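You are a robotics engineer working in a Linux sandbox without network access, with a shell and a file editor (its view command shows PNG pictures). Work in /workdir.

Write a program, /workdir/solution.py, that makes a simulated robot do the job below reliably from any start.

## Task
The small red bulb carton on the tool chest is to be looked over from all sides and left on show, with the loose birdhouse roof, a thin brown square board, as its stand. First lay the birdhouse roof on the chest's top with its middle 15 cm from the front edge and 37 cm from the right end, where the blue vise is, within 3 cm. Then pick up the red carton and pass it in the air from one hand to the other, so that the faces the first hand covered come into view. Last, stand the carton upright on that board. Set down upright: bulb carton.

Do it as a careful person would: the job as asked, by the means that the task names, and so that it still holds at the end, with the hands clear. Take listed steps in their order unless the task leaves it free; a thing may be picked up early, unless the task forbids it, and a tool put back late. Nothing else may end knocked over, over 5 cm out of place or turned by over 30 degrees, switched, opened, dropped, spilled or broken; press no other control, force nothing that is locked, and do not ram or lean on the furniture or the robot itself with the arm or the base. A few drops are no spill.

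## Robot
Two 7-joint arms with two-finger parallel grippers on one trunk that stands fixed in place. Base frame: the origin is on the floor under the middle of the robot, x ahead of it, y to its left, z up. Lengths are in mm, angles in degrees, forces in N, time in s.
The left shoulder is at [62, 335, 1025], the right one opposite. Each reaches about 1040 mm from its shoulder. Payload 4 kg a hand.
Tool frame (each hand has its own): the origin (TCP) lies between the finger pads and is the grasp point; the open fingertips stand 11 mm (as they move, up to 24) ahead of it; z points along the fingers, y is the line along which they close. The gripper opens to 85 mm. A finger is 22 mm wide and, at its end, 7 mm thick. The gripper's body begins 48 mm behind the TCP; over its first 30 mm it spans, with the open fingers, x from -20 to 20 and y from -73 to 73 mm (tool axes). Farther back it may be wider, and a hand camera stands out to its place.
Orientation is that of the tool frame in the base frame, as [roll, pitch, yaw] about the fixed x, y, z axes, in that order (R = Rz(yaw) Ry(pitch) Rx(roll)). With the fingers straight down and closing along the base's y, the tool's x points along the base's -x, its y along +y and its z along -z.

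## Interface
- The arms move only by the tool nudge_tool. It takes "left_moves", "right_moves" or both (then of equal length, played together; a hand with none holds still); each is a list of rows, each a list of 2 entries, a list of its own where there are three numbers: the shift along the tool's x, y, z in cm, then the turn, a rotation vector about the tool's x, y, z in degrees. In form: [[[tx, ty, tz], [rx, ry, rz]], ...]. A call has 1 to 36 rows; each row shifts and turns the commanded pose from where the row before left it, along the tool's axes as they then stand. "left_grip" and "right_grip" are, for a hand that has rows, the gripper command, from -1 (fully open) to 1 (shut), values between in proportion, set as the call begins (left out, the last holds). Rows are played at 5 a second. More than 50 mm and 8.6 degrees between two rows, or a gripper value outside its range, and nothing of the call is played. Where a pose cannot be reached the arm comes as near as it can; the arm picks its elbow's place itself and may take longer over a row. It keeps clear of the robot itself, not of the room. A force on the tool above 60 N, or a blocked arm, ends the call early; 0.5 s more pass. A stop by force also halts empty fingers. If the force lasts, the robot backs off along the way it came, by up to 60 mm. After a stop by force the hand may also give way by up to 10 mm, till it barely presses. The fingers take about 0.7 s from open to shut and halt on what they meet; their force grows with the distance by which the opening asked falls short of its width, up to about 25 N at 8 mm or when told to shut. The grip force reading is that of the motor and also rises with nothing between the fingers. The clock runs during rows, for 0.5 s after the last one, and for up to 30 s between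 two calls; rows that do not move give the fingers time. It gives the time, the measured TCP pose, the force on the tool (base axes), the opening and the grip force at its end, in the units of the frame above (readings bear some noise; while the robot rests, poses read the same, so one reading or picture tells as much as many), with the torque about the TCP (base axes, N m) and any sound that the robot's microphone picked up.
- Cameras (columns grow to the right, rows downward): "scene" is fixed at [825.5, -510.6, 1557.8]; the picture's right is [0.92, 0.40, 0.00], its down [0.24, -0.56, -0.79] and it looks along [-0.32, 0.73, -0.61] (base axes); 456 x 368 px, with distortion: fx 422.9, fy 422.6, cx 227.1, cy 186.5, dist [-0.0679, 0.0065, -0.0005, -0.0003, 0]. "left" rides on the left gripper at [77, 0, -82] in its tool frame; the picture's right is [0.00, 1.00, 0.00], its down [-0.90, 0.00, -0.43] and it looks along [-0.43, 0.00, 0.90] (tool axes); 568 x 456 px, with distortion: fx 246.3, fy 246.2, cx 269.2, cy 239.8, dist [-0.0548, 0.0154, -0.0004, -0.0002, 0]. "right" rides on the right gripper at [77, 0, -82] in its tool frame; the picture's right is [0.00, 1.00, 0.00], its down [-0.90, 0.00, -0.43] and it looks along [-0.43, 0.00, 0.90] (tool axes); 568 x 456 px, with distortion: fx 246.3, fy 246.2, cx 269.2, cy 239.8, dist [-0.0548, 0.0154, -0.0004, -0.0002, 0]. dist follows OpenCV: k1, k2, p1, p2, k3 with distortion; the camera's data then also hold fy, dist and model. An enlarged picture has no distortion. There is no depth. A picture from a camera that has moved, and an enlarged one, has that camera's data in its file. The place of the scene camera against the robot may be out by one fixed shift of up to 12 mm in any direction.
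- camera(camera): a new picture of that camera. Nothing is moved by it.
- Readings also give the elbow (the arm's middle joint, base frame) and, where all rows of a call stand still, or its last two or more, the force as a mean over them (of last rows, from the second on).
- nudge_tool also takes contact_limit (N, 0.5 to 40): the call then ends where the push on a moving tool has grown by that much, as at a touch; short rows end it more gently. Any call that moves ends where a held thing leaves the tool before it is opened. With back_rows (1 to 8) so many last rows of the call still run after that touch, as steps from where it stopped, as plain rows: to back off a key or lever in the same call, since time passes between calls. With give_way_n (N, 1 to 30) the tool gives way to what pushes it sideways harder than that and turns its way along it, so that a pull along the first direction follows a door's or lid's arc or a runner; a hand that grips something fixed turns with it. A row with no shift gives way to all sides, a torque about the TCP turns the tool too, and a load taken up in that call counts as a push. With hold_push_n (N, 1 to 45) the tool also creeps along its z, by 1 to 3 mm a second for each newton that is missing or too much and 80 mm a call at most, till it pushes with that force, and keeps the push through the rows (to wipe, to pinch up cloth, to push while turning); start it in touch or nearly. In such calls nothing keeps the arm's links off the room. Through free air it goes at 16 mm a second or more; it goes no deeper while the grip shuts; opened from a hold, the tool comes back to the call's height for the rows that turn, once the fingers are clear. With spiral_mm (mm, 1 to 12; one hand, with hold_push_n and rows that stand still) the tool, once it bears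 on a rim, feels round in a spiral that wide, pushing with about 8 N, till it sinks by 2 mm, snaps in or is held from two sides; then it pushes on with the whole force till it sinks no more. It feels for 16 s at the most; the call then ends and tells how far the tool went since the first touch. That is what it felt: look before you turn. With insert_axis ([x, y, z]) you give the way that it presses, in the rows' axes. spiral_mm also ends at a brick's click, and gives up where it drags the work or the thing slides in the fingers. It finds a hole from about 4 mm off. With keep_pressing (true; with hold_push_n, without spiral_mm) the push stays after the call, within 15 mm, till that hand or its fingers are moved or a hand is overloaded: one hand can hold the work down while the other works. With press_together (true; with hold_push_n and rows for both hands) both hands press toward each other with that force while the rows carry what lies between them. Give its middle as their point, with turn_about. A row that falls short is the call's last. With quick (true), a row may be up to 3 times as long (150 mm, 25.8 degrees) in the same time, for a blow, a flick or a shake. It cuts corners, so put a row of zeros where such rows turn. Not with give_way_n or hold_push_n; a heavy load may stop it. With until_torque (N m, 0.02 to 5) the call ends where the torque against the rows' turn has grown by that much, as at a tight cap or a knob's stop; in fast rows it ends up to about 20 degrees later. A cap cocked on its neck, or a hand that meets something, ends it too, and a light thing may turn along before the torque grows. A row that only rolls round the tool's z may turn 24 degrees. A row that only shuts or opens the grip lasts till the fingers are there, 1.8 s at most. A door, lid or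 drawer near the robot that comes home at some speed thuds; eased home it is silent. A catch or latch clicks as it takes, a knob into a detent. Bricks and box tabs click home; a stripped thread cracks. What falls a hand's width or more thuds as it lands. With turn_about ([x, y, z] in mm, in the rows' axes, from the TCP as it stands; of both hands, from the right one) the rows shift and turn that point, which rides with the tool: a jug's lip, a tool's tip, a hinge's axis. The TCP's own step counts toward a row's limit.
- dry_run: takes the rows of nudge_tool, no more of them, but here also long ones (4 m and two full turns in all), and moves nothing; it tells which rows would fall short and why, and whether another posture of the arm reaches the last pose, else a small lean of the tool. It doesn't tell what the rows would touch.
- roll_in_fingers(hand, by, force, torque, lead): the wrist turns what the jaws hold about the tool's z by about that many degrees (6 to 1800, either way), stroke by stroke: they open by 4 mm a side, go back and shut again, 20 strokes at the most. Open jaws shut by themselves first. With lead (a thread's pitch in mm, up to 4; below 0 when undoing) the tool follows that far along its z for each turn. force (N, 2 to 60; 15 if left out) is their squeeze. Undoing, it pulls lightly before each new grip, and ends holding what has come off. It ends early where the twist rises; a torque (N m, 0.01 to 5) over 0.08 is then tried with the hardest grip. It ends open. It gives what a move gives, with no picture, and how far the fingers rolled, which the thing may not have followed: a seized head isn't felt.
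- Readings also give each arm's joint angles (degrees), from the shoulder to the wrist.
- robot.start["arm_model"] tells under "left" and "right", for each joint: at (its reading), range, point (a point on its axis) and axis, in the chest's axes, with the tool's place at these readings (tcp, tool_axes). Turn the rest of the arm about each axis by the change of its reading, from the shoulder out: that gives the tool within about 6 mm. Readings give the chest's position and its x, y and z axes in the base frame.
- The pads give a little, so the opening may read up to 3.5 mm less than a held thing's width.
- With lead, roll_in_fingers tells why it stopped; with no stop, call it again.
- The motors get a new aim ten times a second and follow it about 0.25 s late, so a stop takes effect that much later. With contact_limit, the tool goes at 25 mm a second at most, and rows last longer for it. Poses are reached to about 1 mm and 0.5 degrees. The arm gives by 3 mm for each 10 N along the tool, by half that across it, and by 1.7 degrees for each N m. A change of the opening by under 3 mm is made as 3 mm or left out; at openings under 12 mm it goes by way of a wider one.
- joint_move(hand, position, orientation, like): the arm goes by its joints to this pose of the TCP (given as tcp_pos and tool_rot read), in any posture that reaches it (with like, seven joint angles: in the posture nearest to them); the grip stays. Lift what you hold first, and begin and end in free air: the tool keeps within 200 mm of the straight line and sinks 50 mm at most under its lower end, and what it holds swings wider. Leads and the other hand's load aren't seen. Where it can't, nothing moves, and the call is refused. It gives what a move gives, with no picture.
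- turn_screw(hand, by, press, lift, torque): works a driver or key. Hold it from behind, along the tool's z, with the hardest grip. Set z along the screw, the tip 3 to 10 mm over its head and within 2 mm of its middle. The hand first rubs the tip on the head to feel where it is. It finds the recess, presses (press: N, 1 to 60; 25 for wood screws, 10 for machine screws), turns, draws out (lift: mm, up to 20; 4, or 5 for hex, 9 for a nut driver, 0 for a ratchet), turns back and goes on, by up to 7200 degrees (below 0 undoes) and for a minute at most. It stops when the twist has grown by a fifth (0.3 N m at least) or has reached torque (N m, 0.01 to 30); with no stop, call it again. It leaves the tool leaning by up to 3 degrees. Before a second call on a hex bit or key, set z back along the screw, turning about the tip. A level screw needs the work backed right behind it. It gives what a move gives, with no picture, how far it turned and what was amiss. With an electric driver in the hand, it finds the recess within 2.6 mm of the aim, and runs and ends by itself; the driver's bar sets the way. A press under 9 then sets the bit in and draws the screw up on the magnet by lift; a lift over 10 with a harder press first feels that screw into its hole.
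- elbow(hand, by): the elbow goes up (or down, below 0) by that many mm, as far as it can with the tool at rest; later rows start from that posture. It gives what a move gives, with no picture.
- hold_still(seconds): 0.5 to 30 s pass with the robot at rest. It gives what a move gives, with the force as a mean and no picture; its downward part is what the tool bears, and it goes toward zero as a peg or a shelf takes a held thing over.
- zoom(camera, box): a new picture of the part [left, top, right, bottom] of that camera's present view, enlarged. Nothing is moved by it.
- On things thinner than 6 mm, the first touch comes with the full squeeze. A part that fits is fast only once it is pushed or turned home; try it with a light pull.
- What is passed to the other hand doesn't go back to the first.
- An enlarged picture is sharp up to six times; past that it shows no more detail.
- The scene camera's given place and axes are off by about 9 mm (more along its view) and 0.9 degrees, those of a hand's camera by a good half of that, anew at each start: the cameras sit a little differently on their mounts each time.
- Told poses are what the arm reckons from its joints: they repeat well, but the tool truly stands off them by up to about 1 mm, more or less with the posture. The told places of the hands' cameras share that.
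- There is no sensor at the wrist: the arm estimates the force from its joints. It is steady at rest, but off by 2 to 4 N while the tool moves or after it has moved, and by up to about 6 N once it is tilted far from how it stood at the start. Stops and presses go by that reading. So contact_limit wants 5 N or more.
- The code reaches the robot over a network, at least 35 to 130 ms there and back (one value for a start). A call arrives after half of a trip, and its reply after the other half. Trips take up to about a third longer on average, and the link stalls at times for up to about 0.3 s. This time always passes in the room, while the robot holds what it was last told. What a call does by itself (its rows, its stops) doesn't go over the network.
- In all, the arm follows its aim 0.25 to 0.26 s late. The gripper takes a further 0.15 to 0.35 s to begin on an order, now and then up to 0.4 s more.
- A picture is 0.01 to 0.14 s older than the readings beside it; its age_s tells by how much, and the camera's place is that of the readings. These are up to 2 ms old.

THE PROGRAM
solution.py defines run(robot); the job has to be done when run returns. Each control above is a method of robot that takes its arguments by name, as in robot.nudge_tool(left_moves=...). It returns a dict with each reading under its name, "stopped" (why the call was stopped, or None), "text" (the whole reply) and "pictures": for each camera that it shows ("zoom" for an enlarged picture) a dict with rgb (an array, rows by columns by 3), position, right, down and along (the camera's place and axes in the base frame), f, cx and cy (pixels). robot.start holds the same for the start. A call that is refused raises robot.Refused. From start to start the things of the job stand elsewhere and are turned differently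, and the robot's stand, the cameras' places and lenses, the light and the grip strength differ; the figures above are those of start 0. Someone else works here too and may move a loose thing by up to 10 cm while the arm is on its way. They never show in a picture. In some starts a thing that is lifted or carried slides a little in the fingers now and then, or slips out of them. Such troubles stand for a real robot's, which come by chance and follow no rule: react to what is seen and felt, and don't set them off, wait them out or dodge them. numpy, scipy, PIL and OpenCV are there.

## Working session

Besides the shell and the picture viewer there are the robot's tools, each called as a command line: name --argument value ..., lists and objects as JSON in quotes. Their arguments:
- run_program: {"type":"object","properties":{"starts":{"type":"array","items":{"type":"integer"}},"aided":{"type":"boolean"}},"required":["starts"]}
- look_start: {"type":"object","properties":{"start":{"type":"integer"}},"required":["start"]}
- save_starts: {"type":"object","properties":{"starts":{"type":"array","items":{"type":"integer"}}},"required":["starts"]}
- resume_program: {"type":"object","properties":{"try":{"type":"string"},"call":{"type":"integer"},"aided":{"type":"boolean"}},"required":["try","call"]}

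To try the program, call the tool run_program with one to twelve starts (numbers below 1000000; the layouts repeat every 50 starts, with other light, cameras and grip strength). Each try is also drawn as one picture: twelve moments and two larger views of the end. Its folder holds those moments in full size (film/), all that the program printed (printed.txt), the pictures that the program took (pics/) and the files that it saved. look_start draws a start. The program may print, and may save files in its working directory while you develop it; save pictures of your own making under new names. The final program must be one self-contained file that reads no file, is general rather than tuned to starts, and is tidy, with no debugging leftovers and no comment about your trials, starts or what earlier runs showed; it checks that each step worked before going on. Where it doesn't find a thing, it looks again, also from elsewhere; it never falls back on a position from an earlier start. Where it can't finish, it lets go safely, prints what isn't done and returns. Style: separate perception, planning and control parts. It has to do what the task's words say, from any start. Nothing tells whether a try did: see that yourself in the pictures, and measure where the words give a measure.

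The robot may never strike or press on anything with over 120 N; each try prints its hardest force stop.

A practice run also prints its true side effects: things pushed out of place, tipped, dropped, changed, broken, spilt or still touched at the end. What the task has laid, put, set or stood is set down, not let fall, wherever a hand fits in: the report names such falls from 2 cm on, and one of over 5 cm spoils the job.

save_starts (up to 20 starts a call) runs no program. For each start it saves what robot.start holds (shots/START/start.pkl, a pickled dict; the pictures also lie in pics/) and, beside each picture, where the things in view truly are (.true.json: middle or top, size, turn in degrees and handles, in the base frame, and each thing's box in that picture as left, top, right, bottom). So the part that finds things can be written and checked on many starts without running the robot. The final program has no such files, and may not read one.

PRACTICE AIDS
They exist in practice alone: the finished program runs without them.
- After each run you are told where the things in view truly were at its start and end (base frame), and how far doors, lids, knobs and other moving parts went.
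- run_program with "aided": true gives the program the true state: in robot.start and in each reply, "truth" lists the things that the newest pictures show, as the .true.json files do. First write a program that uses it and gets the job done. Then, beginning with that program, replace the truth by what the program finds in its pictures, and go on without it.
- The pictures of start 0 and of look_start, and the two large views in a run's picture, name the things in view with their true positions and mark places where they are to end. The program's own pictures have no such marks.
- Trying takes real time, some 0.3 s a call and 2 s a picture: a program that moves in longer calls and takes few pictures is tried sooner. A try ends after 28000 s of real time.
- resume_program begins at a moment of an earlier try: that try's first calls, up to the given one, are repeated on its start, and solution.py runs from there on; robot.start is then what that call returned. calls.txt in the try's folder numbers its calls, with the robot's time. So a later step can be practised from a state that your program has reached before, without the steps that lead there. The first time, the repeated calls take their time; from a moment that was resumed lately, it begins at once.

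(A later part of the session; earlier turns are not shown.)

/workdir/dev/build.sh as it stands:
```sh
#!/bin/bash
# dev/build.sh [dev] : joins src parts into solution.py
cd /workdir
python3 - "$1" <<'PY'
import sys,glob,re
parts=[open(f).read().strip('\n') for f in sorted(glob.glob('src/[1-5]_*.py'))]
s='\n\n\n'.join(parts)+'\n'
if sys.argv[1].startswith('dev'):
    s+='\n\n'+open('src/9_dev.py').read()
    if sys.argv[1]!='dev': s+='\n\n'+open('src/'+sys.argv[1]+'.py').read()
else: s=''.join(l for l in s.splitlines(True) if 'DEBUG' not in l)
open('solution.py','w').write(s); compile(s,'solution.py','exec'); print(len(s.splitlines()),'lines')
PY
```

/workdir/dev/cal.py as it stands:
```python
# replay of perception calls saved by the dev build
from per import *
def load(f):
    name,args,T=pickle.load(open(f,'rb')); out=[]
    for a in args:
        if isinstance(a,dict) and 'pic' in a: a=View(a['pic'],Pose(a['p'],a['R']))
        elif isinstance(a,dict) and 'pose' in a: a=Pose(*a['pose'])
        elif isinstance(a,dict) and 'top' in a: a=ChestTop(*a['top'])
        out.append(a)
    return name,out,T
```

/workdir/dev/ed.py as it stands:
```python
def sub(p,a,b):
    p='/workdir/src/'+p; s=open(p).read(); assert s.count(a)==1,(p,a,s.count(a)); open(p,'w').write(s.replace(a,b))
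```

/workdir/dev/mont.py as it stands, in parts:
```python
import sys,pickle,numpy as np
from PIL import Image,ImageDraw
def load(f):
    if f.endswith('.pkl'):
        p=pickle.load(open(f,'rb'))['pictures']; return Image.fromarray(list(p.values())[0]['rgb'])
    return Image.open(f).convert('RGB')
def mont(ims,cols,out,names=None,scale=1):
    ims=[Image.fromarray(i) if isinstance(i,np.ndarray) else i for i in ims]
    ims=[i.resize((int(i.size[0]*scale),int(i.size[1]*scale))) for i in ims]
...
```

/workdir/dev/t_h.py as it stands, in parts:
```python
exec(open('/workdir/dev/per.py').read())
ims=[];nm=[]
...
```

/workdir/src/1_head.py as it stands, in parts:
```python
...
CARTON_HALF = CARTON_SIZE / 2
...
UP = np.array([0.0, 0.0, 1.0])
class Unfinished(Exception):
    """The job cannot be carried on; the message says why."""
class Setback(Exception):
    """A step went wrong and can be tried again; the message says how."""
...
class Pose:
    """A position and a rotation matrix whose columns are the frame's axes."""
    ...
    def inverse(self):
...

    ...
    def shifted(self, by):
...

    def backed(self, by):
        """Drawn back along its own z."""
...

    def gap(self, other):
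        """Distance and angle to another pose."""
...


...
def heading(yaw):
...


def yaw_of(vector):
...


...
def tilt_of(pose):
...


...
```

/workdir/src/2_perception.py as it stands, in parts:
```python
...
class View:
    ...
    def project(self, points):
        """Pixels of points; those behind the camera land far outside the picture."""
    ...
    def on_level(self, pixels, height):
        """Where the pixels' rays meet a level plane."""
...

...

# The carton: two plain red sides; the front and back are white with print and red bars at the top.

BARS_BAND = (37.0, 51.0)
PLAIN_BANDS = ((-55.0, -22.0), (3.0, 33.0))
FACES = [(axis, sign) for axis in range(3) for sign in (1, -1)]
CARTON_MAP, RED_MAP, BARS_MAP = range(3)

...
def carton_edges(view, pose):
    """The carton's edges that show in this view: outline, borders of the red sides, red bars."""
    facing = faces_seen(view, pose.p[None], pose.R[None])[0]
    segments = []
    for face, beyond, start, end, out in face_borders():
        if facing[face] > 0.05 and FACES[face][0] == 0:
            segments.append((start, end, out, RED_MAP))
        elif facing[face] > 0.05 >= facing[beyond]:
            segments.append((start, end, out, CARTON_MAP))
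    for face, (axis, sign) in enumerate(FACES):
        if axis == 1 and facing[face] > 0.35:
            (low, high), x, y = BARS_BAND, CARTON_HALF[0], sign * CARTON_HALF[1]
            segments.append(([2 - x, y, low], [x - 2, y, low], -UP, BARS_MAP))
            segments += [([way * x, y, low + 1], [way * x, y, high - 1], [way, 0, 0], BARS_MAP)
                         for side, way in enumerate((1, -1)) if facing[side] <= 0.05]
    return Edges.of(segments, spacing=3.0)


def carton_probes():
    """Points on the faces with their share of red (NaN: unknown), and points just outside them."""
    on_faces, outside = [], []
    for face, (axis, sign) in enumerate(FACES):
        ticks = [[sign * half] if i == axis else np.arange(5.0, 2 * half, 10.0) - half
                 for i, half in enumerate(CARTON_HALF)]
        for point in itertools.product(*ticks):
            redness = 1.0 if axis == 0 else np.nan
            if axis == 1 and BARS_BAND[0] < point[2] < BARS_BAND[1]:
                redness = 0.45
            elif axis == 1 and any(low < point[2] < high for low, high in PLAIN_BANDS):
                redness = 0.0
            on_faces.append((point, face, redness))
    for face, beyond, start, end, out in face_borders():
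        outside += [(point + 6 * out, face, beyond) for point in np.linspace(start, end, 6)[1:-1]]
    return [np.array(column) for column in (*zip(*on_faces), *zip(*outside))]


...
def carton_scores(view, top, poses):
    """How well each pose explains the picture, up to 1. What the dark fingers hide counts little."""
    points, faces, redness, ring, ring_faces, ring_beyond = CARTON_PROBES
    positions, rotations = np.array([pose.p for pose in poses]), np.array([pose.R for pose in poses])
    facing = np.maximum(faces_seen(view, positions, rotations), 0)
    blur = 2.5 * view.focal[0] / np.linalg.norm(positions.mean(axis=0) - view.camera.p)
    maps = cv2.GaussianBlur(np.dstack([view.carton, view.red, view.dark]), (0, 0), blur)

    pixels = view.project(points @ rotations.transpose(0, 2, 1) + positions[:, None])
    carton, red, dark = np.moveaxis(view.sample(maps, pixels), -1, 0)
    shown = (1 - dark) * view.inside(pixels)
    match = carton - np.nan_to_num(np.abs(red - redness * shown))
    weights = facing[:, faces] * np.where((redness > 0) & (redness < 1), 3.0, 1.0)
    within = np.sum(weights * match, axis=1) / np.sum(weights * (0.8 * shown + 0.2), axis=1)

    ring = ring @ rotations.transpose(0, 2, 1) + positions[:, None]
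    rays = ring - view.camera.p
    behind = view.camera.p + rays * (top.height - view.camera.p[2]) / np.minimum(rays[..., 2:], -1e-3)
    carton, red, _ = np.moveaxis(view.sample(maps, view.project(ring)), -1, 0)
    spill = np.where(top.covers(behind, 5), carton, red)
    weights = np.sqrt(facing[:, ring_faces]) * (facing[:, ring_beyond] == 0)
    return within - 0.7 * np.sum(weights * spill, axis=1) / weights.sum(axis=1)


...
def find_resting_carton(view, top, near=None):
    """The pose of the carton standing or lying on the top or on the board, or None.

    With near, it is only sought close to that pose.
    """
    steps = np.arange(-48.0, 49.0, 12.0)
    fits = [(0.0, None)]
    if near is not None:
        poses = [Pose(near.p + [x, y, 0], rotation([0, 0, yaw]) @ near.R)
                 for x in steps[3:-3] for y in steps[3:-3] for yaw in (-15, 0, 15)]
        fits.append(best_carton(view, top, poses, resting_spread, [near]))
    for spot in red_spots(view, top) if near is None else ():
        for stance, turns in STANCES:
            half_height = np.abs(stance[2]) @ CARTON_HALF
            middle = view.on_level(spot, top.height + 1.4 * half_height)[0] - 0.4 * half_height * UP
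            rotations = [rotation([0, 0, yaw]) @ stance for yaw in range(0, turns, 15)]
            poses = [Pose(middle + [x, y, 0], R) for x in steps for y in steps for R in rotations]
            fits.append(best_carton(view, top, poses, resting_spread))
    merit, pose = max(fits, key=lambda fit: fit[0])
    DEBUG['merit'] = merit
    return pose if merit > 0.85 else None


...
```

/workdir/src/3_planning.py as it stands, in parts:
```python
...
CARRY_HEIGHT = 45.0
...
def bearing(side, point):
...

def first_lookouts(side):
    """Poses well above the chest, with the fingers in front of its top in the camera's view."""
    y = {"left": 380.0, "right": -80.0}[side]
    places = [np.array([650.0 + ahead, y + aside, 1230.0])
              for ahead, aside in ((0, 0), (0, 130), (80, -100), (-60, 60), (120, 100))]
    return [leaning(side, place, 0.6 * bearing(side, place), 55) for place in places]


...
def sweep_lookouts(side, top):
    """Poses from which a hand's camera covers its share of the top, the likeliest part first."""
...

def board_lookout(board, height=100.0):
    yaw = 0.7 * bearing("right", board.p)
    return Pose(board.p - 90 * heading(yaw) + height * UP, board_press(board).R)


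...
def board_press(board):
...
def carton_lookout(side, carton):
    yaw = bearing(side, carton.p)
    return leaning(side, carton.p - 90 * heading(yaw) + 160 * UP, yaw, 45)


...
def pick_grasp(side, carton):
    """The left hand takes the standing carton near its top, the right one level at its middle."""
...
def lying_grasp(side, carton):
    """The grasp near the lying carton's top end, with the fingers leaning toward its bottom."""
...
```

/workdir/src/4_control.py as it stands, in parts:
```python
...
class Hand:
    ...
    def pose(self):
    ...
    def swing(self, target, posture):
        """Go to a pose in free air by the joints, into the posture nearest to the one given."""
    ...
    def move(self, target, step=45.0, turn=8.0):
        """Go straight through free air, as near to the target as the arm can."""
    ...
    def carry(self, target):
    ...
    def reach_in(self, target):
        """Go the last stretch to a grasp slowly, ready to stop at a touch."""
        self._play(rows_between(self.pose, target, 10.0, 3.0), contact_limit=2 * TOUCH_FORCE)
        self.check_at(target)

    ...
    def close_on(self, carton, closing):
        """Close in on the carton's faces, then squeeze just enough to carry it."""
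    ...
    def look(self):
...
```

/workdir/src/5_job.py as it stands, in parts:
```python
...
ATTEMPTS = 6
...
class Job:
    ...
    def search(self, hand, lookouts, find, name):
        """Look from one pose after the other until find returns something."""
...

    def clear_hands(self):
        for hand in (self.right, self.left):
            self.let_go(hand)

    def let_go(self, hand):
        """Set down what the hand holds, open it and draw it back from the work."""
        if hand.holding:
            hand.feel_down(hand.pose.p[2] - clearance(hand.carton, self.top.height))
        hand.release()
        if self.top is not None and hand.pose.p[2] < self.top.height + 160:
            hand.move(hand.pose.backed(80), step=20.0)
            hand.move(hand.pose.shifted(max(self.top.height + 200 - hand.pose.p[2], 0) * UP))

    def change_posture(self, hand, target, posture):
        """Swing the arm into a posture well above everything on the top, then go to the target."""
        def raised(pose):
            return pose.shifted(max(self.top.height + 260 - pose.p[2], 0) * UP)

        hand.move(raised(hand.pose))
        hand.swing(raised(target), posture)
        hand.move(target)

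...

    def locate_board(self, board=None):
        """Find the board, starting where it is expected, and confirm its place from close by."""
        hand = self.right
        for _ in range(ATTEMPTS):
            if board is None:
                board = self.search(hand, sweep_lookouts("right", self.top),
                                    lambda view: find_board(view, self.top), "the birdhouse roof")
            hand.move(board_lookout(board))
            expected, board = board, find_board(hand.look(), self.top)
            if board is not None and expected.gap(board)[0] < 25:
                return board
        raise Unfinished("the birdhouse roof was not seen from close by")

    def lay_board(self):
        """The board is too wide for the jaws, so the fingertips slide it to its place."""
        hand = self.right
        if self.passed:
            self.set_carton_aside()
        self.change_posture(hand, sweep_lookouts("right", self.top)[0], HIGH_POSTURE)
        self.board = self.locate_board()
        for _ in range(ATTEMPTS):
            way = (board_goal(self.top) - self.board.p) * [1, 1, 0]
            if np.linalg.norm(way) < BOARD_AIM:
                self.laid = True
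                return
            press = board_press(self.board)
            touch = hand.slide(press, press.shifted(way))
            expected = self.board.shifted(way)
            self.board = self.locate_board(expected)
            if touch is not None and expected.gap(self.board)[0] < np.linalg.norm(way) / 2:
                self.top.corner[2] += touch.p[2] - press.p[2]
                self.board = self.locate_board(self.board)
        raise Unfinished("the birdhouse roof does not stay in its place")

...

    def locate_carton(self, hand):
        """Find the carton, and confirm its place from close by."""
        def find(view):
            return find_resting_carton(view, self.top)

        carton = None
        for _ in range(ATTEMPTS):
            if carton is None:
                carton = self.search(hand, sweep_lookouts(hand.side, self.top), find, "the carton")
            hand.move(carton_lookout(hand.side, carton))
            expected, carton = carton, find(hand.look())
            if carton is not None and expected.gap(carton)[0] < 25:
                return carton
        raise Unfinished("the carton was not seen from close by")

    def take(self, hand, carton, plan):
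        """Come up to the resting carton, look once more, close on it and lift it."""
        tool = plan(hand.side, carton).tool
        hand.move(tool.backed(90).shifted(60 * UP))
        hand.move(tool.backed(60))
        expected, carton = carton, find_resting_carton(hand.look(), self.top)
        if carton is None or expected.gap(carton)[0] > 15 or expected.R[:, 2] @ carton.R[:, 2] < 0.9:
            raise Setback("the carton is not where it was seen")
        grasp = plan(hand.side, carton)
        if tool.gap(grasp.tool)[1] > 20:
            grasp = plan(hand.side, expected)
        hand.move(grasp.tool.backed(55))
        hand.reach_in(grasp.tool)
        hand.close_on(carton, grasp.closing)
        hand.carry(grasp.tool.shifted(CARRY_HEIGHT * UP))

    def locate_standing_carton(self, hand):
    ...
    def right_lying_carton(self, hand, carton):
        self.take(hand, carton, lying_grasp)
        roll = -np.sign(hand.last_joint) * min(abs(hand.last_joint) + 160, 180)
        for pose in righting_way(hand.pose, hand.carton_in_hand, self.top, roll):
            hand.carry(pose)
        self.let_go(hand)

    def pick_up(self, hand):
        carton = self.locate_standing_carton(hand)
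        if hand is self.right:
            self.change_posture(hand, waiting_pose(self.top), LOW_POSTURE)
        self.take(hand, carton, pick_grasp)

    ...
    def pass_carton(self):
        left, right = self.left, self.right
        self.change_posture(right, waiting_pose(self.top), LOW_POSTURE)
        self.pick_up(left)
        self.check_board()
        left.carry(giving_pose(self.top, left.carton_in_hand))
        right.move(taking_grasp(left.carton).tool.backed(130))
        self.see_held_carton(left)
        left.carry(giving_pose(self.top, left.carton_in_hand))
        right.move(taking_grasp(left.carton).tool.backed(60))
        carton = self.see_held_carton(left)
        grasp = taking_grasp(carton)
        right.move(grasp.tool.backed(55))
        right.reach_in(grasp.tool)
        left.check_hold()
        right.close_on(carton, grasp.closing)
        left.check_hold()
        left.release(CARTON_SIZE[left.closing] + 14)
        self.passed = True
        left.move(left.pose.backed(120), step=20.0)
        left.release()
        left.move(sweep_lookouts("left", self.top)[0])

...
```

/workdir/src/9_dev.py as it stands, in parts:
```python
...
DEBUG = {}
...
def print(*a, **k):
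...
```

View /workdir/pics/t.png

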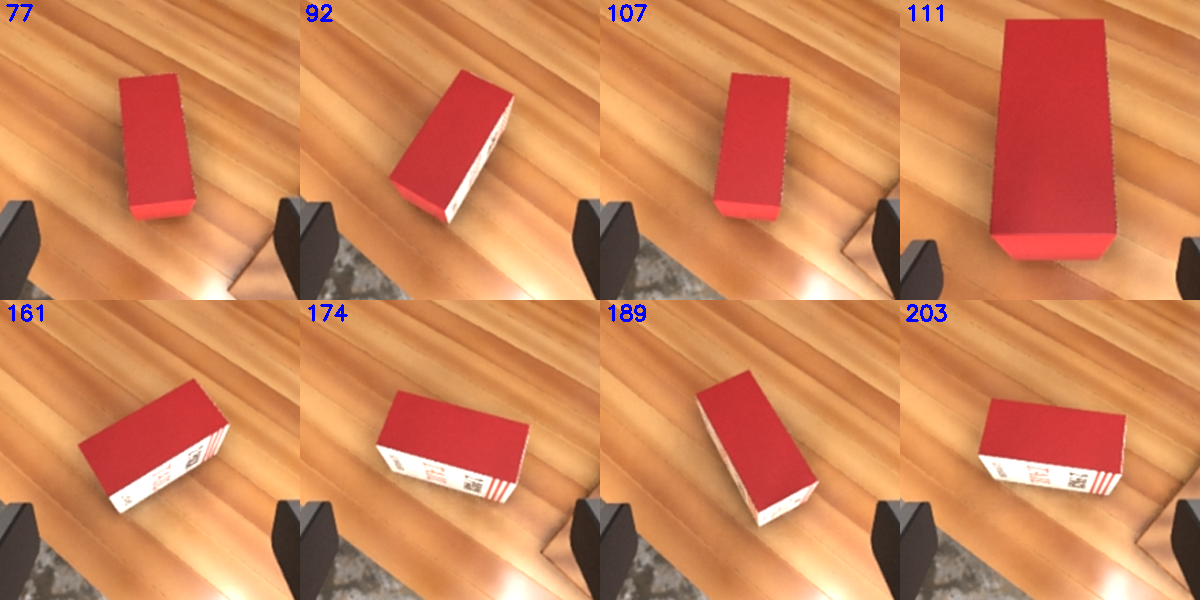

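```bash
cd /workdir; cat > dev/t_all.py <<'EOF'
# regression of the carton finders over saved calls
from cal import *
import sys
rows=[]
for f in sorted(sum((glob.glob(f'/workdir/runs/{r}_start*/c*_carton.pkl') for r in sys.argv[1:]),[])):
    name,a,T=load(f); c=globals()[name](*a); t=T['bulb box']
    rows.append((f.split('runs/')[1][:22],name[5:9],t['tilt']>45,DEBUG['merit'],np.nan if c is None else np.linalg.norm(c.p-t['centre']),np.nan if c is None else abs(tilt_of(c)-t['tilt']),None if c is None else round(yaw_of(c.R[:,2]))))
for k in ('rest','held'):
    for ly in (False,True):
        R=[r for r in rows if r[1]==k and r[2]==ly]
        if R: print(k,'lying' if ly else 'upright',len(R),'merit',np.percentile([r[3] for r in R],[0,10,50]).round(2).tolist(),'err',np.nanpercentile([r[4] for r in R],[50,90,100]),'tilt',np.nanmax([r[5] for r in R]).round(1),'none',sum(np.isnan(r[4]) for r in R))
print([(r[0][-7:-3],r[6]) for r in rows if r[2] and 'start6' in r[0]])
EOF
python3 - <<'EOF'
import sys; sys.path.insert(0,'/workdir/dev')
from ed import sub
P='2_perception.py'
sub(P,"# The carton: two plain red sides; the front and back are white with print and red bars at the top.","# The carton: its sides and bottom are plain red. Its top, front and back are white with print,\n# the front and back with red bars near the top.")
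sub(P,"CARTON_MAP, RED_MAP","IS_RED = [axis == 0 or (axis, sign) == (2, -1) for axis, sign in FACES]\nCARTON_MAP, RED_MAP")
sub(P,'''        if facing[face] > 0.05 and FACES[face][0] == 0:
            segments.append((start, end, out, RED_MAP))
''','''        if facing[face] > 0.05 and IS_RED[face]:
            if facing[beyond] <= 0.05 or not IS_RED[beyond]:
                segments.append((start, end, out, RED_MAP))
''')
sub(P,"borders of the red sides","borders of the red faces")
sub(P,'''            redness = 1.0 if axis == 0 else np.nan
''','''            redness = np.nan if axis == 1 else float(IS_RED[face])
''')
sub(P,'''            half_height = np.abs(stance[2]) @ CARTON_HALF
            middle = view.on_level(spot, top.height + 1.4 * half_height)[0] - 0.4 * half_height * UP
''','''            half = np.abs(stance[2]) @ CARTON_HALF
            middle = view.on_level(spot, top.height + 1.4 * half)[0] - 0.4 * half * UP
''')
P='3_planning.py'
sub(P,"carton.p - 90 * heading(yaw) + 160 * UP","carton.p - 150 * heading(yaw) + 160 * UP")
P='5_job.py'
sub(P,'''        tool = plan(hand.side, carton).tool
        hand.move(tool.backed(90).shifted(60 * UP))
        hand.move(tool.backed(60))
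        expected, carton = carton, find_resting_carton(hand.look(), self.top)
        if carton is None or expected.gap(carton)[0] > 15 or expected.R[:, 2] @ carton.R[:, 2] < 0.9:
            raise Setback("the carton is not where it was seen")
        grasp = plan(hand.side, carton)
        if tool.gap(grasp.tool)[1] > 20:
            grasp = plan(hand.side, expected)
        hand.move(grasp.tool.backed(55))
        hand.reach_in(grasp.tool)
        hand.close_on(carton, grasp.closing)
        hand.carry(grasp.tool.shifted(CARRY_HEIGHT * UP))
''','''        hand.move(grasp.tool.backed(90).shifted(60 * UP))
        hand.move(grasp.tool.backed(60))
        expected, carton = carton, find_resting_carton(hand.look(), self.top, near=carton)
        if carton is None or max(expected.gap(carton)) > 15:
            raise Setback("the carton is not where it was seen")
        tool = carton @ expected.inverse() @ grasp.tool
        hand.reach_in(tool)
        hand.close_on(carton, grasp.closing)
        hand.carry(tool.shifted(CARRY_HEIGHT * UP))
''')
sub(P,"def take(self, hand, carton, plan):","def take(self, hand, carton, grasp):")
sub(P,"self.take(hand, carton, lying_grasp)","self.take(hand, carton, lying_grasp(hand.side, carton))")
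sub(P,"self.take(hand, carton, pick_grasp)","self.take(hand, carton, pick_grasp(hand.side, carton))")
sub(P,'''        right.move(grasp.tool.backed(55))
''','')
sub(P,'''        if self.top is not None and hand.pose.p[2] < self.top.height + 160:
            hand.move(hand.pose.backed(80), step=20.0)
            hand.move(hand.pose.shifted(max(self.top.height + 200 - hand.pose.p[2], 0) * UP))
''','''        if self.top is not None and hand.pose.p[2] < self.top.height + 160:
            hand.move(hand.pose.backed(80), step=20.0)
            hand.move(raised(hand.side, hand.pose, self.top))
''')
sub(P,'''        def raised(pose):
            return pose.shifted(max(self.top.height + 260 - pose.p[2], 0) * UP)

        hand.move(raised(hand.pose))
        hand.swing(raised(target), posture)
''','''        hand.move(raised(hand.side, hand.pose, self.top))
        hand.swing(raised(hand.side, target, self.top), posture)
''')
P='3_planning.py'
sub(P,'''def first_lookouts(side):''','''def raised(side, pose, top):
    """The pose drawn up and in toward the shoulder, till it is above everything on the top."""
    rise = max(top.height + 260 - pose.p[2], 0)
    return pose.shifted(rise * (UP - 0.6 * heading(bearing(side, pose.p))))


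def first_lookouts(side):''')
P='4_control.py'
sub(P,'''        """Go the last stretch to a grasp slowly, ready to stop at a touch."""
''','''        """Line up behind a grasp and go the last stretch slowly, ready to stop at a touch."""
        self.move(target.backed(55))
''')
EOF
cd dev; python3 t_all.py 010 012
```

```text
rest upright 51 merit [0.96, 1.17, 1.3] err [2.6 5.1 6.9] tilt 0.2 none 0
rest lying 46 merit [1.28, 1.33, 1.43] err [3.6 5.2 7.9] tilt 0.1 none 0
held upright 40 merit [0.97, 1.05, 1.18] err [2.2 3.4 3.9] tilt 0.9 none 0
[('_fin', 40), ('_fin', 40), ('_fin', 9), ('_fin', 9), ('_fin', 29), ('_fin', 29), ('_fin', 29), ('_fin', 29), ('_fin', 29), ('_fin', 29), ('_fin', 29), ('_fin', 29), ('_fin', 29), ('_fin', 29), ('_fin', 29), ('_fin', -18), ('_fin', -18), ('_fin', -71), ('_fin', -72), ('_fin', -112), ('_fin', -112), ('_fin', -64), ('_fin', -64), ('_fin', -109), ('_fin', -109), ('_fin', -56), ('_fin', -56), ('_fin', -107), ('_fin', -108)]
```

```bash
cd /workdir; python3 - <<'EOF'
import sys; sys.path.insert(0,'/workdir/dev')
from ed import sub
P='2_perception.py'
sub(P,'''            redness = np.nan if axis == 1 else float(IS_RED[face])
''','''            redness = 1.0 if IS_RED[face] else TOP_REDNESS if axis == 2 else np.nan
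''')
sub(P,"                redness = 0.45\n","                redness = BARS_REDNESS\n")
sub(P,"np.where((redness > 0) & (redness < 1), 3.0, 1.0)","np.where(redness == BARS_REDNESS, 3.0, 1.0)")
sub(P,"PLAIN_BANDS = (","BARS_REDNESS, TOP_REDNESS = 0.45, 0.15\nPLAIN_BANDS = (")
EOF
cd dev; python3 t_all.py 010 012 | cut -c1-300; cat > /tmp/e.py <<'EOF'
import sys; sys.path.insert(0,'/workdir/dev')
from cal import *
o=[]
for f in sorted(glob.glob('/workdir/runs/010_start*/c0[234]*_find_board.pkl')):
    _,a,T=load(f); c=find_resting_carton(*a[:2]); t=np.array(T['bulb box']['centre'])
    o.append((round(DEBUG['merit'],2),None if c is None else round(np.linalg.norm(c.p-t))))
print(*sorted(o,key=lambda x:x[0]))
EOF
python3 /tmp/e.py | sed 's/np.float64//g'
```

```text
rest upright 51 merit [0.96, 1.17, 1.29] err [2.6 5.1 7.1] tilt 0.2 none 0
rest lying 46 merit [1.27, 1.32, 1.43] err [3.6 5.2 7.9] tilt 0.1 none 0
held upright 40 merit [0.98, 1.06, 1.18] err [2.2 3.4 3.9] tilt 0.9 none 0
[('_fin', 40), ('_fin', 40), ('_fin', 9), ('_fin', 9), ('_fin', 29), ('_fin', 29), ('_fin', 29), ('_fin', 29), ('_fin', 29), ('_fin', 29), ('_fin', 29), ('_fin', 29), ('_fin', 29), ('_fin', 29), ('_fin', 29), ('_fin', -18), ('_fin', -18), ('_fin', -71), ('_fin', -72), ('_fin', -112), ('_fin', -112),
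(0.0, None) (0.0, None) (0.0, None) (0.0, None) (0.0, None) (0.0, None) (0.0, None) (0.0, None) (0.0, None) (0.0, None) (0.0, None) ((0.77), None) ((0.77), None) ((0.78), None) ((0.78), None) ((0.8), None) ((0.91), 73) ((1.21), 4) ((1.22), 9) ((1.29), 5) ((1.36), 4) ((1.37), 6) ((1.38), 5) ((1.43), 3)
```

```bash
cd /workdir; cat > /tmp/e.py <<'EOF'
import sys; sys.path.insert(0,'/workdir/dev')
from cal import *
import per
src=open('/workdir/src/2_perception.py').read().replace('merit > 0.85','merit > 0.5'); exec(src)
for f in sorted(glob.glob('/workdir/runs/01[02]_start*/c*_find_board.pkl')):
    _,a,T=load(f); c=find_resting_carton(*a[:2]); t=np.array(T['bulb box']['centre'])
    if c is not None and np.linalg.norm(c.p-t)>15: print(f[14:30],round(DEBUG['merit'],2),c.p,round(tilt_of(c)),'true',t,a[0].project(t).round(),'cup',T.get('pen cup',{}).get('centre'))
EOF
python3 /tmp/e.py
```

```text
010_start1/c023_ 0.8 [814.4 321.5 958. ] 90 true [822. 289. 985.] [-11.  87.] cup [1002.0, -120.0, 980.0]
010_start1/c070_ 0.66 [1038.7  -43.5  954.1] 90 true [ 766.  -83. 1023.] [270. 314.] cup [1002.0, -120.0, 980.0]
010_start17/c049 0.78 [825.5 265.3 961.5] 90 true [ 745.  135. 1036.] [122. 220.] cup [985.0, -34.0, 980.0]
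010_start2/c056_ 0.81 [802.3 165.6 957.5] 90 true [ 758.   78. 1032.] [128. 215.] cup [985.0, -84.0, 980.0]
010_start2/c077_ 0.57 [797.9 -76.8 986.1] 0 true [ 729. -134. 1030.] [244. 292.] cup [985.0, -84.0, 980.0]
010_start27/c049 0.78 [786.1 215.1 967.6] 90 true [ 751.  133. 1038.] [124. 215.] cup [985.0, -84.0, 980.0]
010_start27/c069 0.76 [ 784.6 -118.6  990.6] 0 true [ 725.  -86. 1034.] [260. 288.] cup [985.0, -84.0, 980.0]
010_start4/c023_ 0.77 [781.4 491.5 959.5] 90 true [789. 466. 985.] [-22.  -6.] cup [915.0, -120.0, 980.0]
010_start4/c049_ 0.77 [789.4 215.4 957.4] 90 true [ 750.  131. 1034.] [131. 218.] cup [915.0, -120.0, 980.0]
010_start4/c070_ 0.61 [786.2 -43.8 987. ] 0 true [ 723.  -85. 1034.] [273. 304.] cup [915.0, -120.0, 980.0]
010_start6/c049_ 0.91 [782.  173.7 977.5] 90 true [ 751.  129. 1026.] [130. 217.] cup [985.0, -161.0, 980.0]
010_start6/c069_ 0.83 [ 788.5 -123.6  991.6] 0 true [ 717.  -89. 1030.] [264. 276.] cup [985.0, -161.0, 980.0]
012_start1/c020_ 0.79 [814.4 321.1 958. ] 90 true [822. 289. 985.] [-10.  92.] cup [1002.0, -120.0, 980.0]
012_start1/c050_ 0.84 [849.2 371.3 983.4] 0 true [ 821.  288. 1030.] [ 71. 194.] cup [1002.0, -120.0, 980.0]
012_start4/c020_ 0.74 [781.6 491.8 959. ] 90 true [789. 466. 985.] [-28.  -8.] cup [915.0, -120.0, 980.0]
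012_start4/c100_ 0.92 [730.1 317.8 988.7] 0 true [ 713.  257. 1029.] [ 50. 218.] cup [915.0, -120.0, 980.0]
012_start6/c050_ 1.07 [873.5 433.6 976.7] 90 true [ 813.  365. 1029.] [ 59. 174.] cup [985.0, -161.0, 980.0]
```

```bash
cd /workdir; python3 - <<'EOF'
import sys,re; sys.path.insert(0,'/workdir/dev')
from ed import sub
P='5_job.py'
s=open('/workdir/src/'+P).read()
a=s.index('    def locate_board(self'); b=s.index('    def lay_board')
s=s[:a]+'''    def locate_board(self, expected=None):
        return self.locate(self.right, "the birdhouse roof", find_board, board_lookout, expected)

'''+s[b:]
a=s.index('    def locate_carton(self'); b=s.index('    def take(')
s=s[:a]+'''    def locate_carton(self, hand):
        return self.locate(hand, "the carton", find_resting_carton,
                           lambda carton: carton_lookout(hand.side, carton))

'''+s[b:]
s=s.replace('''    def clear_hands(self):''','''    def locate(self, hand, name, find, lookout, expected=None):
        """Find a thing on the top, and follow it up till a look from close by confirms its place."""
        sweep = iter(2 * sweep_lookouts(hand.side, self.top))
        for _ in range(ATTEMPTS):
            if expected is None:
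                expected = self.search(hand, sweep, lambda view: find(view, self.top), name)
            hand.move(lookout(expected))
            seen = find(hand.look(), self.top)
            if seen is not None and expected.gap(seen)[0] < 25:
                return seen
            expected = seen
        raise Unfinished(f"{name} was not seen from close by")

    def clear_hands(self):''')
open('/workdir/src/'+P,'w').write(s)
sub('3_planning.py','''def board_lookout(board, height=100.0):
    yaw = 0.7 * bearing("right", board.p)
    return Pose(board.p - 90 * heading(yaw) + height * UP, board_press(board).R)
''','''def board_lookout(board):
    axes = board_press(board).R
    return Pose(board.p - 90 * heading(yaw_of(axes[:, 2])) + 100 * UP, axes)
''')
EOF
dev/build.sh devtip
```

```text
1329 lines
```

run_program --starts '[6,17,27]' --aided true

```text
start 6: the program ran to its end; ended at 276 s after 172 calls; force stops 0; side effects: none; picture: runs/013_start6/film.png
truly, at the start (base frame, mm): birdhouse roof middle [636.0, -44.0, 935.0], turned -9.0 degrees; bulb box middle [813.0, 364.0, 985.0], turned 89.0 degrees; bench vise screw middle [540.0, -305.0, 1003.0], turned to 3780.0 degrees (shut 0.0, open 7200.0); bench vise jaw middle [647.0, -330.0, 1009.0], slid to 42.0 (shut 0.0, open 80.0); tool chest key middle [582.0, 400.0, 879.0], turned to -0.0 degrees (shut 0.0, open 90.0)
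truly, at the end (base frame, mm): birdhouse roof middle [714.0, -84.0, 935.0], turned -12.0 degrees; tool chest top top [805.0, 530.0, 930.0], turned -90.0 degrees; bulb box middle [714.0, -87.0, 996.0], turned 0.0 degrees; bench vise screw middle [540.0, -305.0, 1003.0], turned to 3780.0 degrees (shut 0.0, open 7200.0); bench vise jaw middle [647.0, -330.0, 1009.0], slid to 42.0 (shut 0.0, open 80.0); marker middle [973.0, -173.0, 1000.0], turned -40.0 degrees; pencil middle [973.0, -149.0, 1000.0], turned -41.0 degrees; yard tool battery middle [938.0, -345.0, 1074.0], turned 0.0 degrees; pen cup middle [985.0, -161.0, 980.0], turned 0.0 degrees; marker middle [997.0, -149.0, 1000.0], turned -35.0 degrees; marker middle [997.0, -173.0, 1000.0], turned -46.0 degrees; big battery charger middle [938.0, -345.0, 975.0], turned 0.0 degrees
truly, parts that move: bench vise screw turns from 0 (shut) to 7200 (open) degrees: 3780 at the start, 3780 to 3780 on the way, 3780 at the end; bench vise jaw slides from 0 (shut) to 80 (open) mm: 42 at the start, 42 to 42 on the way, 42 at the end; tool chest key turns from 0 (shut) to 90 (open) degrees: -0 at the start, -0 to -0 on the way, -0 at the end; top wide chest drawer slides from 0 (shut) to 340 (open) mm: 0 at the start, 0 to 0 on the way, 0 at the end; fourth wide chest drawer slides from 0 (shut) to 340 (open) mm: 0 at the start, 0 to 0 on the way, 0 at the end; third wide chest drawer slides from 0 (shut) to 340 (open) mm: 0 at the start, 0 to 0 on the way, 0 at the end; power station switch turns from 0 (shut) to 50 (open) degrees: 50 at the start, 50 to 50 on the way, 50 at the end
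Trying again: the carton is not in the right hand.
Done: the carton stands on the birdhouse roof.

start 17: the program ran to its end; ended at 236 s after 144 calls; force stops 0; side effects: none; picture: runs/013_start17/film.png
truly, at the start (base frame, mm): birdhouse roof middle [671.0, -3.0, 935.0], turned 153.0 degrees; tool chest top top [805.0, 530.0, 930.0], turned -90.0 degrees; bulb box middle [972.0, 409.0, 985.0], turned -157.0 degrees; bench vise screw middle [540.0, -305.0, 1003.0], turned to 3780.0 degrees (shut 0.0, open 7200.0); bench vise jaw middle [647.0, -330.0, 1009.0], slid to 42.0 (shut 0.0, open 80.0); tool chest key middle [582.0, 400.0, 879.0], turned to -0.0 degrees (shut 0.0, open 90.0)
truly, at the end (base frame, mm): birdhouse roof middle [717.0, -87.0, 935.0], turned 161.0 degrees; tool chest top top [805.0, 530.0, 930.0], turned -90.0 degrees; bulb box middle [718.0, -86.0, 996.0], turned 0.0 degrees; bench vise screw middle [540.0, -305.0, 1003.0], turned to 3780.0 degrees (shut 0.0, open 7200.0); bench vise jaw middle [647.0, -330.0, 1009.0], slid to 42.0 (shut 0.0, open 80.0); marker middle [973.0, -46.0, 1000.0], turned -34.0 degrees; yard tool battery middle [938.0, -345.0, 1074.0], turned 0.0 degrees; pencil middle [973.0, -22.0, 1000.0], turned -32.0 degrees; marker middle [997.0, -46.0, 1000.0], turned -85.0 degrees; pen cup middle [985.0, -34.0, 980.0], turned 0.0 degrees; marker middle [997.0, -22.0, 1000.0], turned -22.0 degrees; big battery charger middle [938.0, -345.0, 975.0], turned 0.0 degrees
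truly, parts that move: bench vise screw turns from 0 (shut) to 7200 (open) degrees: 3780 at the start, 3780 to 3780 on the way, 3780 at the end; bench vise jaw slides from 0 (shut) to 80 (open) mm: 42 at the start, 42 to 42 on the way, 42 at the end; tool chest key turns from 0 (shut) to 90 (open) degrees: -0 at the start, -0 to -0 on the way, -0 at the end; top wide chest drawer slides from 0 (shut) to 340 (open) mm: 0 at the start, 0 to 0 on the way, 0 at the end; fourth wide chest drawer slides from 0 (shut) to 340 (open) mm: 0 at the start, 0 to 0 on the way, 0 at the end; power station switch turns from 0 (shut) to 50 (open) degrees: 50 at the start, 50 to 50 on the way, 50 at the end; third wide chest drawer slides from 0 (shut) to 340 (open) mm: 0 at the start, 0 to 0 on the way, 0 at the end
Trying again: the carton is not in the right hand.
Done: the carton stands on the birdhouse roof.

start 27: the program ran to its end; ended at 421 s after 272 calls; force stops 0; side effects: bulb box tipped; bulb box broken; picture: runs/013_start27/film.png
truly, at the start (base frame, mm): birdhouse roof middle [786.0, -53.0, 935.0], turned -15.0 degrees; tool chest top top [805.0, 530.0, 930.0], turned -90.0 degrees; bulb box middle [621.0, 225.0, 985.0], turned 84.0 degrees; bench vise screw middle [540.0, -305.0, 1003.0], turned to 3780.0 degrees (shut 0.0, open 7200.0); bench vise jaw middle [647.0, -330.0, 1009.0], slid to 42.0 (shut 0.0, open 80.0)
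truly, at the end (base frame, mm): birdhouse roof middle [725.0, -84.0, 935.0], turned -17.0 degrees; tool chest top top [805.0, 530.0, 930.0], turned -90.0 degrees; bulb box middle [738.0, 126.0, 965.0], turned -142.0 degrees; bench vise screw middle [540.0, -305.0, 1003.0], turned to 3780.0 degrees (shut 0.0, open 7200.0); bench vise jaw middle [647.0, -330.0, 1009.0], slid to 42.0 (shut 0.0, open 80.0); marker middle [973.0, -96.0, 1000.0], turned -34.0 degrees; pencil middle [973.0, -72.0, 1000.0], turned -15.0 degrees; yard tool battery middle [938.0, -345.0, 1074.0], turned 0.0 degrees; pen cup middle [985.0, -84.0, 980.0], turned 0.0 degrees; marker middle [997.0, -96.0, 1000.0], turned -66.0 degrees; marker middle [997.0, -72.0, 1000.0], turned -39.0 degrees; big battery charger middle [938.0, -345.0, 975.0], turned 0.0 degrees
truly, parts that move: bench vise screw turns from 0 (shut) to 7200 (open) degrees: 3780 at the start, 3780 to 3780 on the way, 3780 at the end; bench vise jaw slides from 0 (shut) to 80 (open) mm: 42 at the start, 42 to 42 on the way, 42 at the end; tool chest key turns from 0 (shut) to 90 (open) degrees: -0 at the start, -0 to -0 on the way, -0 at the end; top wide chest drawer slides from 0 (shut) to 340 (open) mm: 0 at the start, 0 to 0 on the way, 0 at the end; fourth wide chest drawer slides from 0 (shut) to 340 (open) mm: 0 at the start, 0 to 0 on the way, 0 at the end; third wide chest drawer slides from 0 (shut) to 340 (open) mm: 0 at the start, 0 to 0 on the way, 0 at the end
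Trying again: the carton is not in the left hand.
Trying again: the carton is not in the left hand.
Trying again: the carton is not in the left hand.
Trying again: the left hand fell short of its place.
Trying again: the left hand fell short of its place.
Trying again: the left hand fell short of its place.
Trying again: the left hand fell short of its place.
Trying again: the left hand fell short of its place.
Trying again: the left hand fell short of its place.
Trying again: the left hand fell short of its place.
Stopped: the left hand fell short of its place, after many setbacks. Not done: passing the carton from hand to hand; standing the carton on the birdhouse roof.
```

```bash
cd /workdir; sed -n '/\[ 4[7-9]/,/\[150/p' runs/013_start27/log.txt | sed -n '/TIPPED/,$p' | grep -E 'find_rest|hold_push|OUT-OF|PRINT|THUD|grip|STOP|TRUTH bulb|contact' | tr -s ' ' | sed 's/find_resting_carton//; s/{.merit.: //; s/} [0-9.]*s//; s/tilt 90.0.90//; s/stopped in//; s/ j \[[^]]*\]//; s/(left hand)//' | cut -c1-150 | awk '{if($0~/TRUTH/){t=$0}else{if(t)print t;t="";print}}' | head -70
```

```text
[ 50 82.3] PRINT Trying again: the carton is not in the left hand.
[ 51 83.8] TRUTH bulb box [619.0, 273.0, 965.0] 4.0 90
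[ 58 96.6] >  [619.7 272.3 960.9] err [ 0.7 -0.7 -4.1] yaw 11.9  top-> 98 h 70 1.2
[ 61 100.2] >  [620.5 272.5 960.9] err [ 1.5 -0.5 -4.1] yaw -25.1  top-> 98 h 70 1.45
[ 63 105.9] nudge l 4 {'left_grip': -0.08} [ 620.5 272.1 1101.9] yaw -42 lean 45 op 46.2 0.0 F [-0.7 3.2 0. ] 
[ 65 108.9] nudge l 14 {'contact_limit': 6.0} [ 620.3 272.6 1022. ] yaw -42 lean 45 op 46.2 0.1 F [0.4 2.2 2.6] STOP  row 8 : the force on the tool ch
[ 66 110.1] nudge l 9 {'contact_limit': 6.0} [ 620.4 272.7 1021.9] yaw -42 lean 45 op 46.2 0.3 F [0.9 2.5 2.1] STOP  row 3 : the force on the tool cha
[ 66 110.1] TRUTH bulb box [619.0, 272.0, 965.0] -172.0 90
[ 67 114.6] nudge l 16 {'hold_push_n': 8.0} [ 667.6 162.3 1019.5] yaw 19 lean 45 op 56.2 0.1 F [-1.7 4.1 4.3] 
[ 68 115.3] TRUTH bulb box [658.0, 160.0, 965.0] 66.0 90
[ 69 117.1] nudge l 4 {'left_grip': -1.0} [ 666.8 161.6 1055.2] yaw 19 lean 45 op 85.1 0.1 F [-2.2 1.6 -1.5] 
[ 73 124.8] >  [659.6 160.1 961.4] err [ 1.6 0.1 -3.6] yaw 38.1  top-> 156 h 70 0.99
[ 76 128.7] >  [660.5 159.4 959.9] err [ 2.5 -0.6 -5.1] yaw -18.2  top-> 156 h 70 1.39
[ 80 133.9] >  [660.4 159.4 959.8] err [ 2.4 -0.6 -5.2] yaw -21.1  top-> 156 h 70 1.27
[ 82 137.7] nudge l 6 {'contact_limit': 12.0} [633. 171.9 963.7] yaw -24 lean 45 op 85.1 0.0 F [-1.2 3.1 0.4] 
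[ 83 140.2] nudge l 4 {'left_grip': -0.27} [632.9 172.6 966.4] yaw -24 lean 45 op 59.2 13.8 F [-0.8 1.6 2.4] 
[ 83 140.2] TRUTH bulb box [660.0, 160.0, 965.0] -79.0 90
[ 84 142.1] nudge l 4 {'left_grip': -0.05} [632.6 172.8 966.8] yaw -24 lean 45 op 57.7 21.2 F [-1.1 2.7 3.7] 
[ 84 142.1] PRINT Trying again: the carton is not in the left hand.
[ 85 144.7] nudge l 4 {'left_grip': -1.0} [632.2 172.3 966.7] yaw -24 lean 45 op 85.1 0.1 F [-0.5 2.7 -1.3] 
[ 85 144.7] TRUTH bulb box [659.0, 159.0, 965.0] -117.0 90
[ 94 156.6] >  [662.3 157.7 956.1] err [ 3.3 -1.3 -8.9] yaw -18.8  top-> 155 h 70 0.98
[ 97 161.3] >  [663.9 159.2 956.1] err [ 4.9 0.2 -8.9] yaw -9.5  top-> 157 h 70 1.34
[101 166.3] >  [663. 158.8 952.4] err [ 4. -0.2 -12.6] yaw -21.1 tilt 90.1/90 top-> 156 h 70 1.18
[103 170.1] nudge l 6 {'contact_limit': 12.0} [636. 170.9 959. ] yaw -24 lean 45 op 85.1 0.0 F [-0.8 3.9 3.9] 
[103 170.1] TRUTH bulb box [660.0, 159.0, 965.0] 177.0 90
[104 172.0] nudge l 4 {'left_grip': -0.27} [635.7 170.9 959.3] yaw -24 lean 45 op 63.6 20.5 F [-1.5 3.7 4.6] 
[104 172.0] TRUTH bulb box [661.0, 159.0, 965.0] -113.0 90
[105 173.4] nudge l 4 {'left_grip': -0.05} [635.7 170.8 959.3] yaw -24 lean 45 op 63.6 19.6 F [-1.2 3.1 4.8] 
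[105 173.4] TRUTH bulb box [661.0, 158.0, 965.0] -147.0 90
[105 173.4] PRINT Trying again: the carton is not in the left hand.
[106 175.1] nudge l 4 {'left_grip': -1.0} [636.1 171.3 957.6] yaw -24 lean 45 op 85.1 0.0 F [-0.3 2.3 0.9] 
[114 185.2] >  None 0.82
[117 190.0] >  [668.9 160.1 948.9] err [ 7.9 2.1 -16.1] yaw 41.5  top-> -24 h 70 1.16
[120 195.1] >  [671.1 157.4 943.6] err [ 10.1 -0.6 -21.4] yaw 23.9  top-> 156 h 70 1.24
[124 200.5] >  [677. 152.5 947. ] err [ 16. -5.5 -18. ] yaw 9.2  top-> 156 h 70 1.11
[126 205.2] nudge l 6 {'contact_limit': 12.0} [647.6 166. 961.5] yaw -25 lean 45 op 85.1 0.0 F [0.2 1.4 0.4] STOP  row 6 : the force on the tool chang
[126 205.2] TRUTH bulb box [670.0, 155.0, 965.0] -143.0 90
[126 205.2] PRINT Trying again: the left hand fell short of its place.
[136 218.5] >  None 0.83
[139 223.2] >  [675.9 156.9 951. ] err [ 5.9 1.9 -14. ] yaw 37.1  top-> 156 h 70 1.22
[142 228.0] >  [679.1 154.6 944.9] err [ 9.1 -0.4 -20.1] yaw 33.4  top-> 156 h 70 1.2
[146 233.2] >  [685.4 149.4 947.3] err [ 15.4 -5.6 -17.7] yaw -4.8  top-> 155 h 70 1.12
[148 237.2] nudge l 6 {'contact_limit': 12.0} [657.4 162.2 961.6] yaw -25 lean 45 op 85.1 0.0 F [-1.3 1.4 1.1] STOP  row 6 : the force on the tool cha
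[148 237.2] TRUTH bulb box [679.0, 151.0, 965.0] 166.0 90
[148 237.2] PRINT Trying again: the left hand fell short of its place.
```

```bash
cd /workdir; cat > /tmp/d.py <<'EOF'
import sys; sys.path.insert(0,'/workdir/dev')
from cal import *
ims=[]
for n in (61,76,80,97,101,120,124,146):
    _,(v,top),T=load(f'/workdir/runs/013_start27/c{n:03d}_find_resting_carton.pkl')
    u,w=v.project(np.array([T['bulb box']['centre']],float))[0].astype(int)
    im=np.clip(v.rgb,0,255).astype(np.uint8); im=cv2.copyMakeBorder(im,140,140,140,140,0)[w+10:w+270,u+10:u+270]
    im=cv2.resize(im,(300,300),interpolation=cv2.INTER_CUBIC); cv2.putText(im,str(n),(5,20),0,.7,(0,0,255),2); ims.append(im)
cv2.imwrite('/workdir/pics/t.png',np.vstack([np.hstack(ims[:4]),np.hstack(ims[4:])])[...,::-1])
EOF
python3 /tmp/d.py; grep -E 'find_mount' runs/013_start27/log.txt runs/010_start27/log.txt
```

```text
runs/013_start27/log.txt:[  3    8.3]   > find_mount [  1.1   2.4 -13.9] [-0. -0.  0.] {} 0.1s
runs/013_start27/log.txt:[  6   19.1]   > find_mount [ 0.7  2.1 -1. ] [-0.  0. -0.] {} 0.0s
runs/010_start27/log.txt:[  4    9.1]   > find_mount [  1.1   2.4 -14. ] [-0. -0.  0.] {} 0.0s
runs/010_start27/log.txt:[  8   20.7]   > find_mount [ 0.7  2.1 -1.1] [-0.  0. -0.] {} 0.1s
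```

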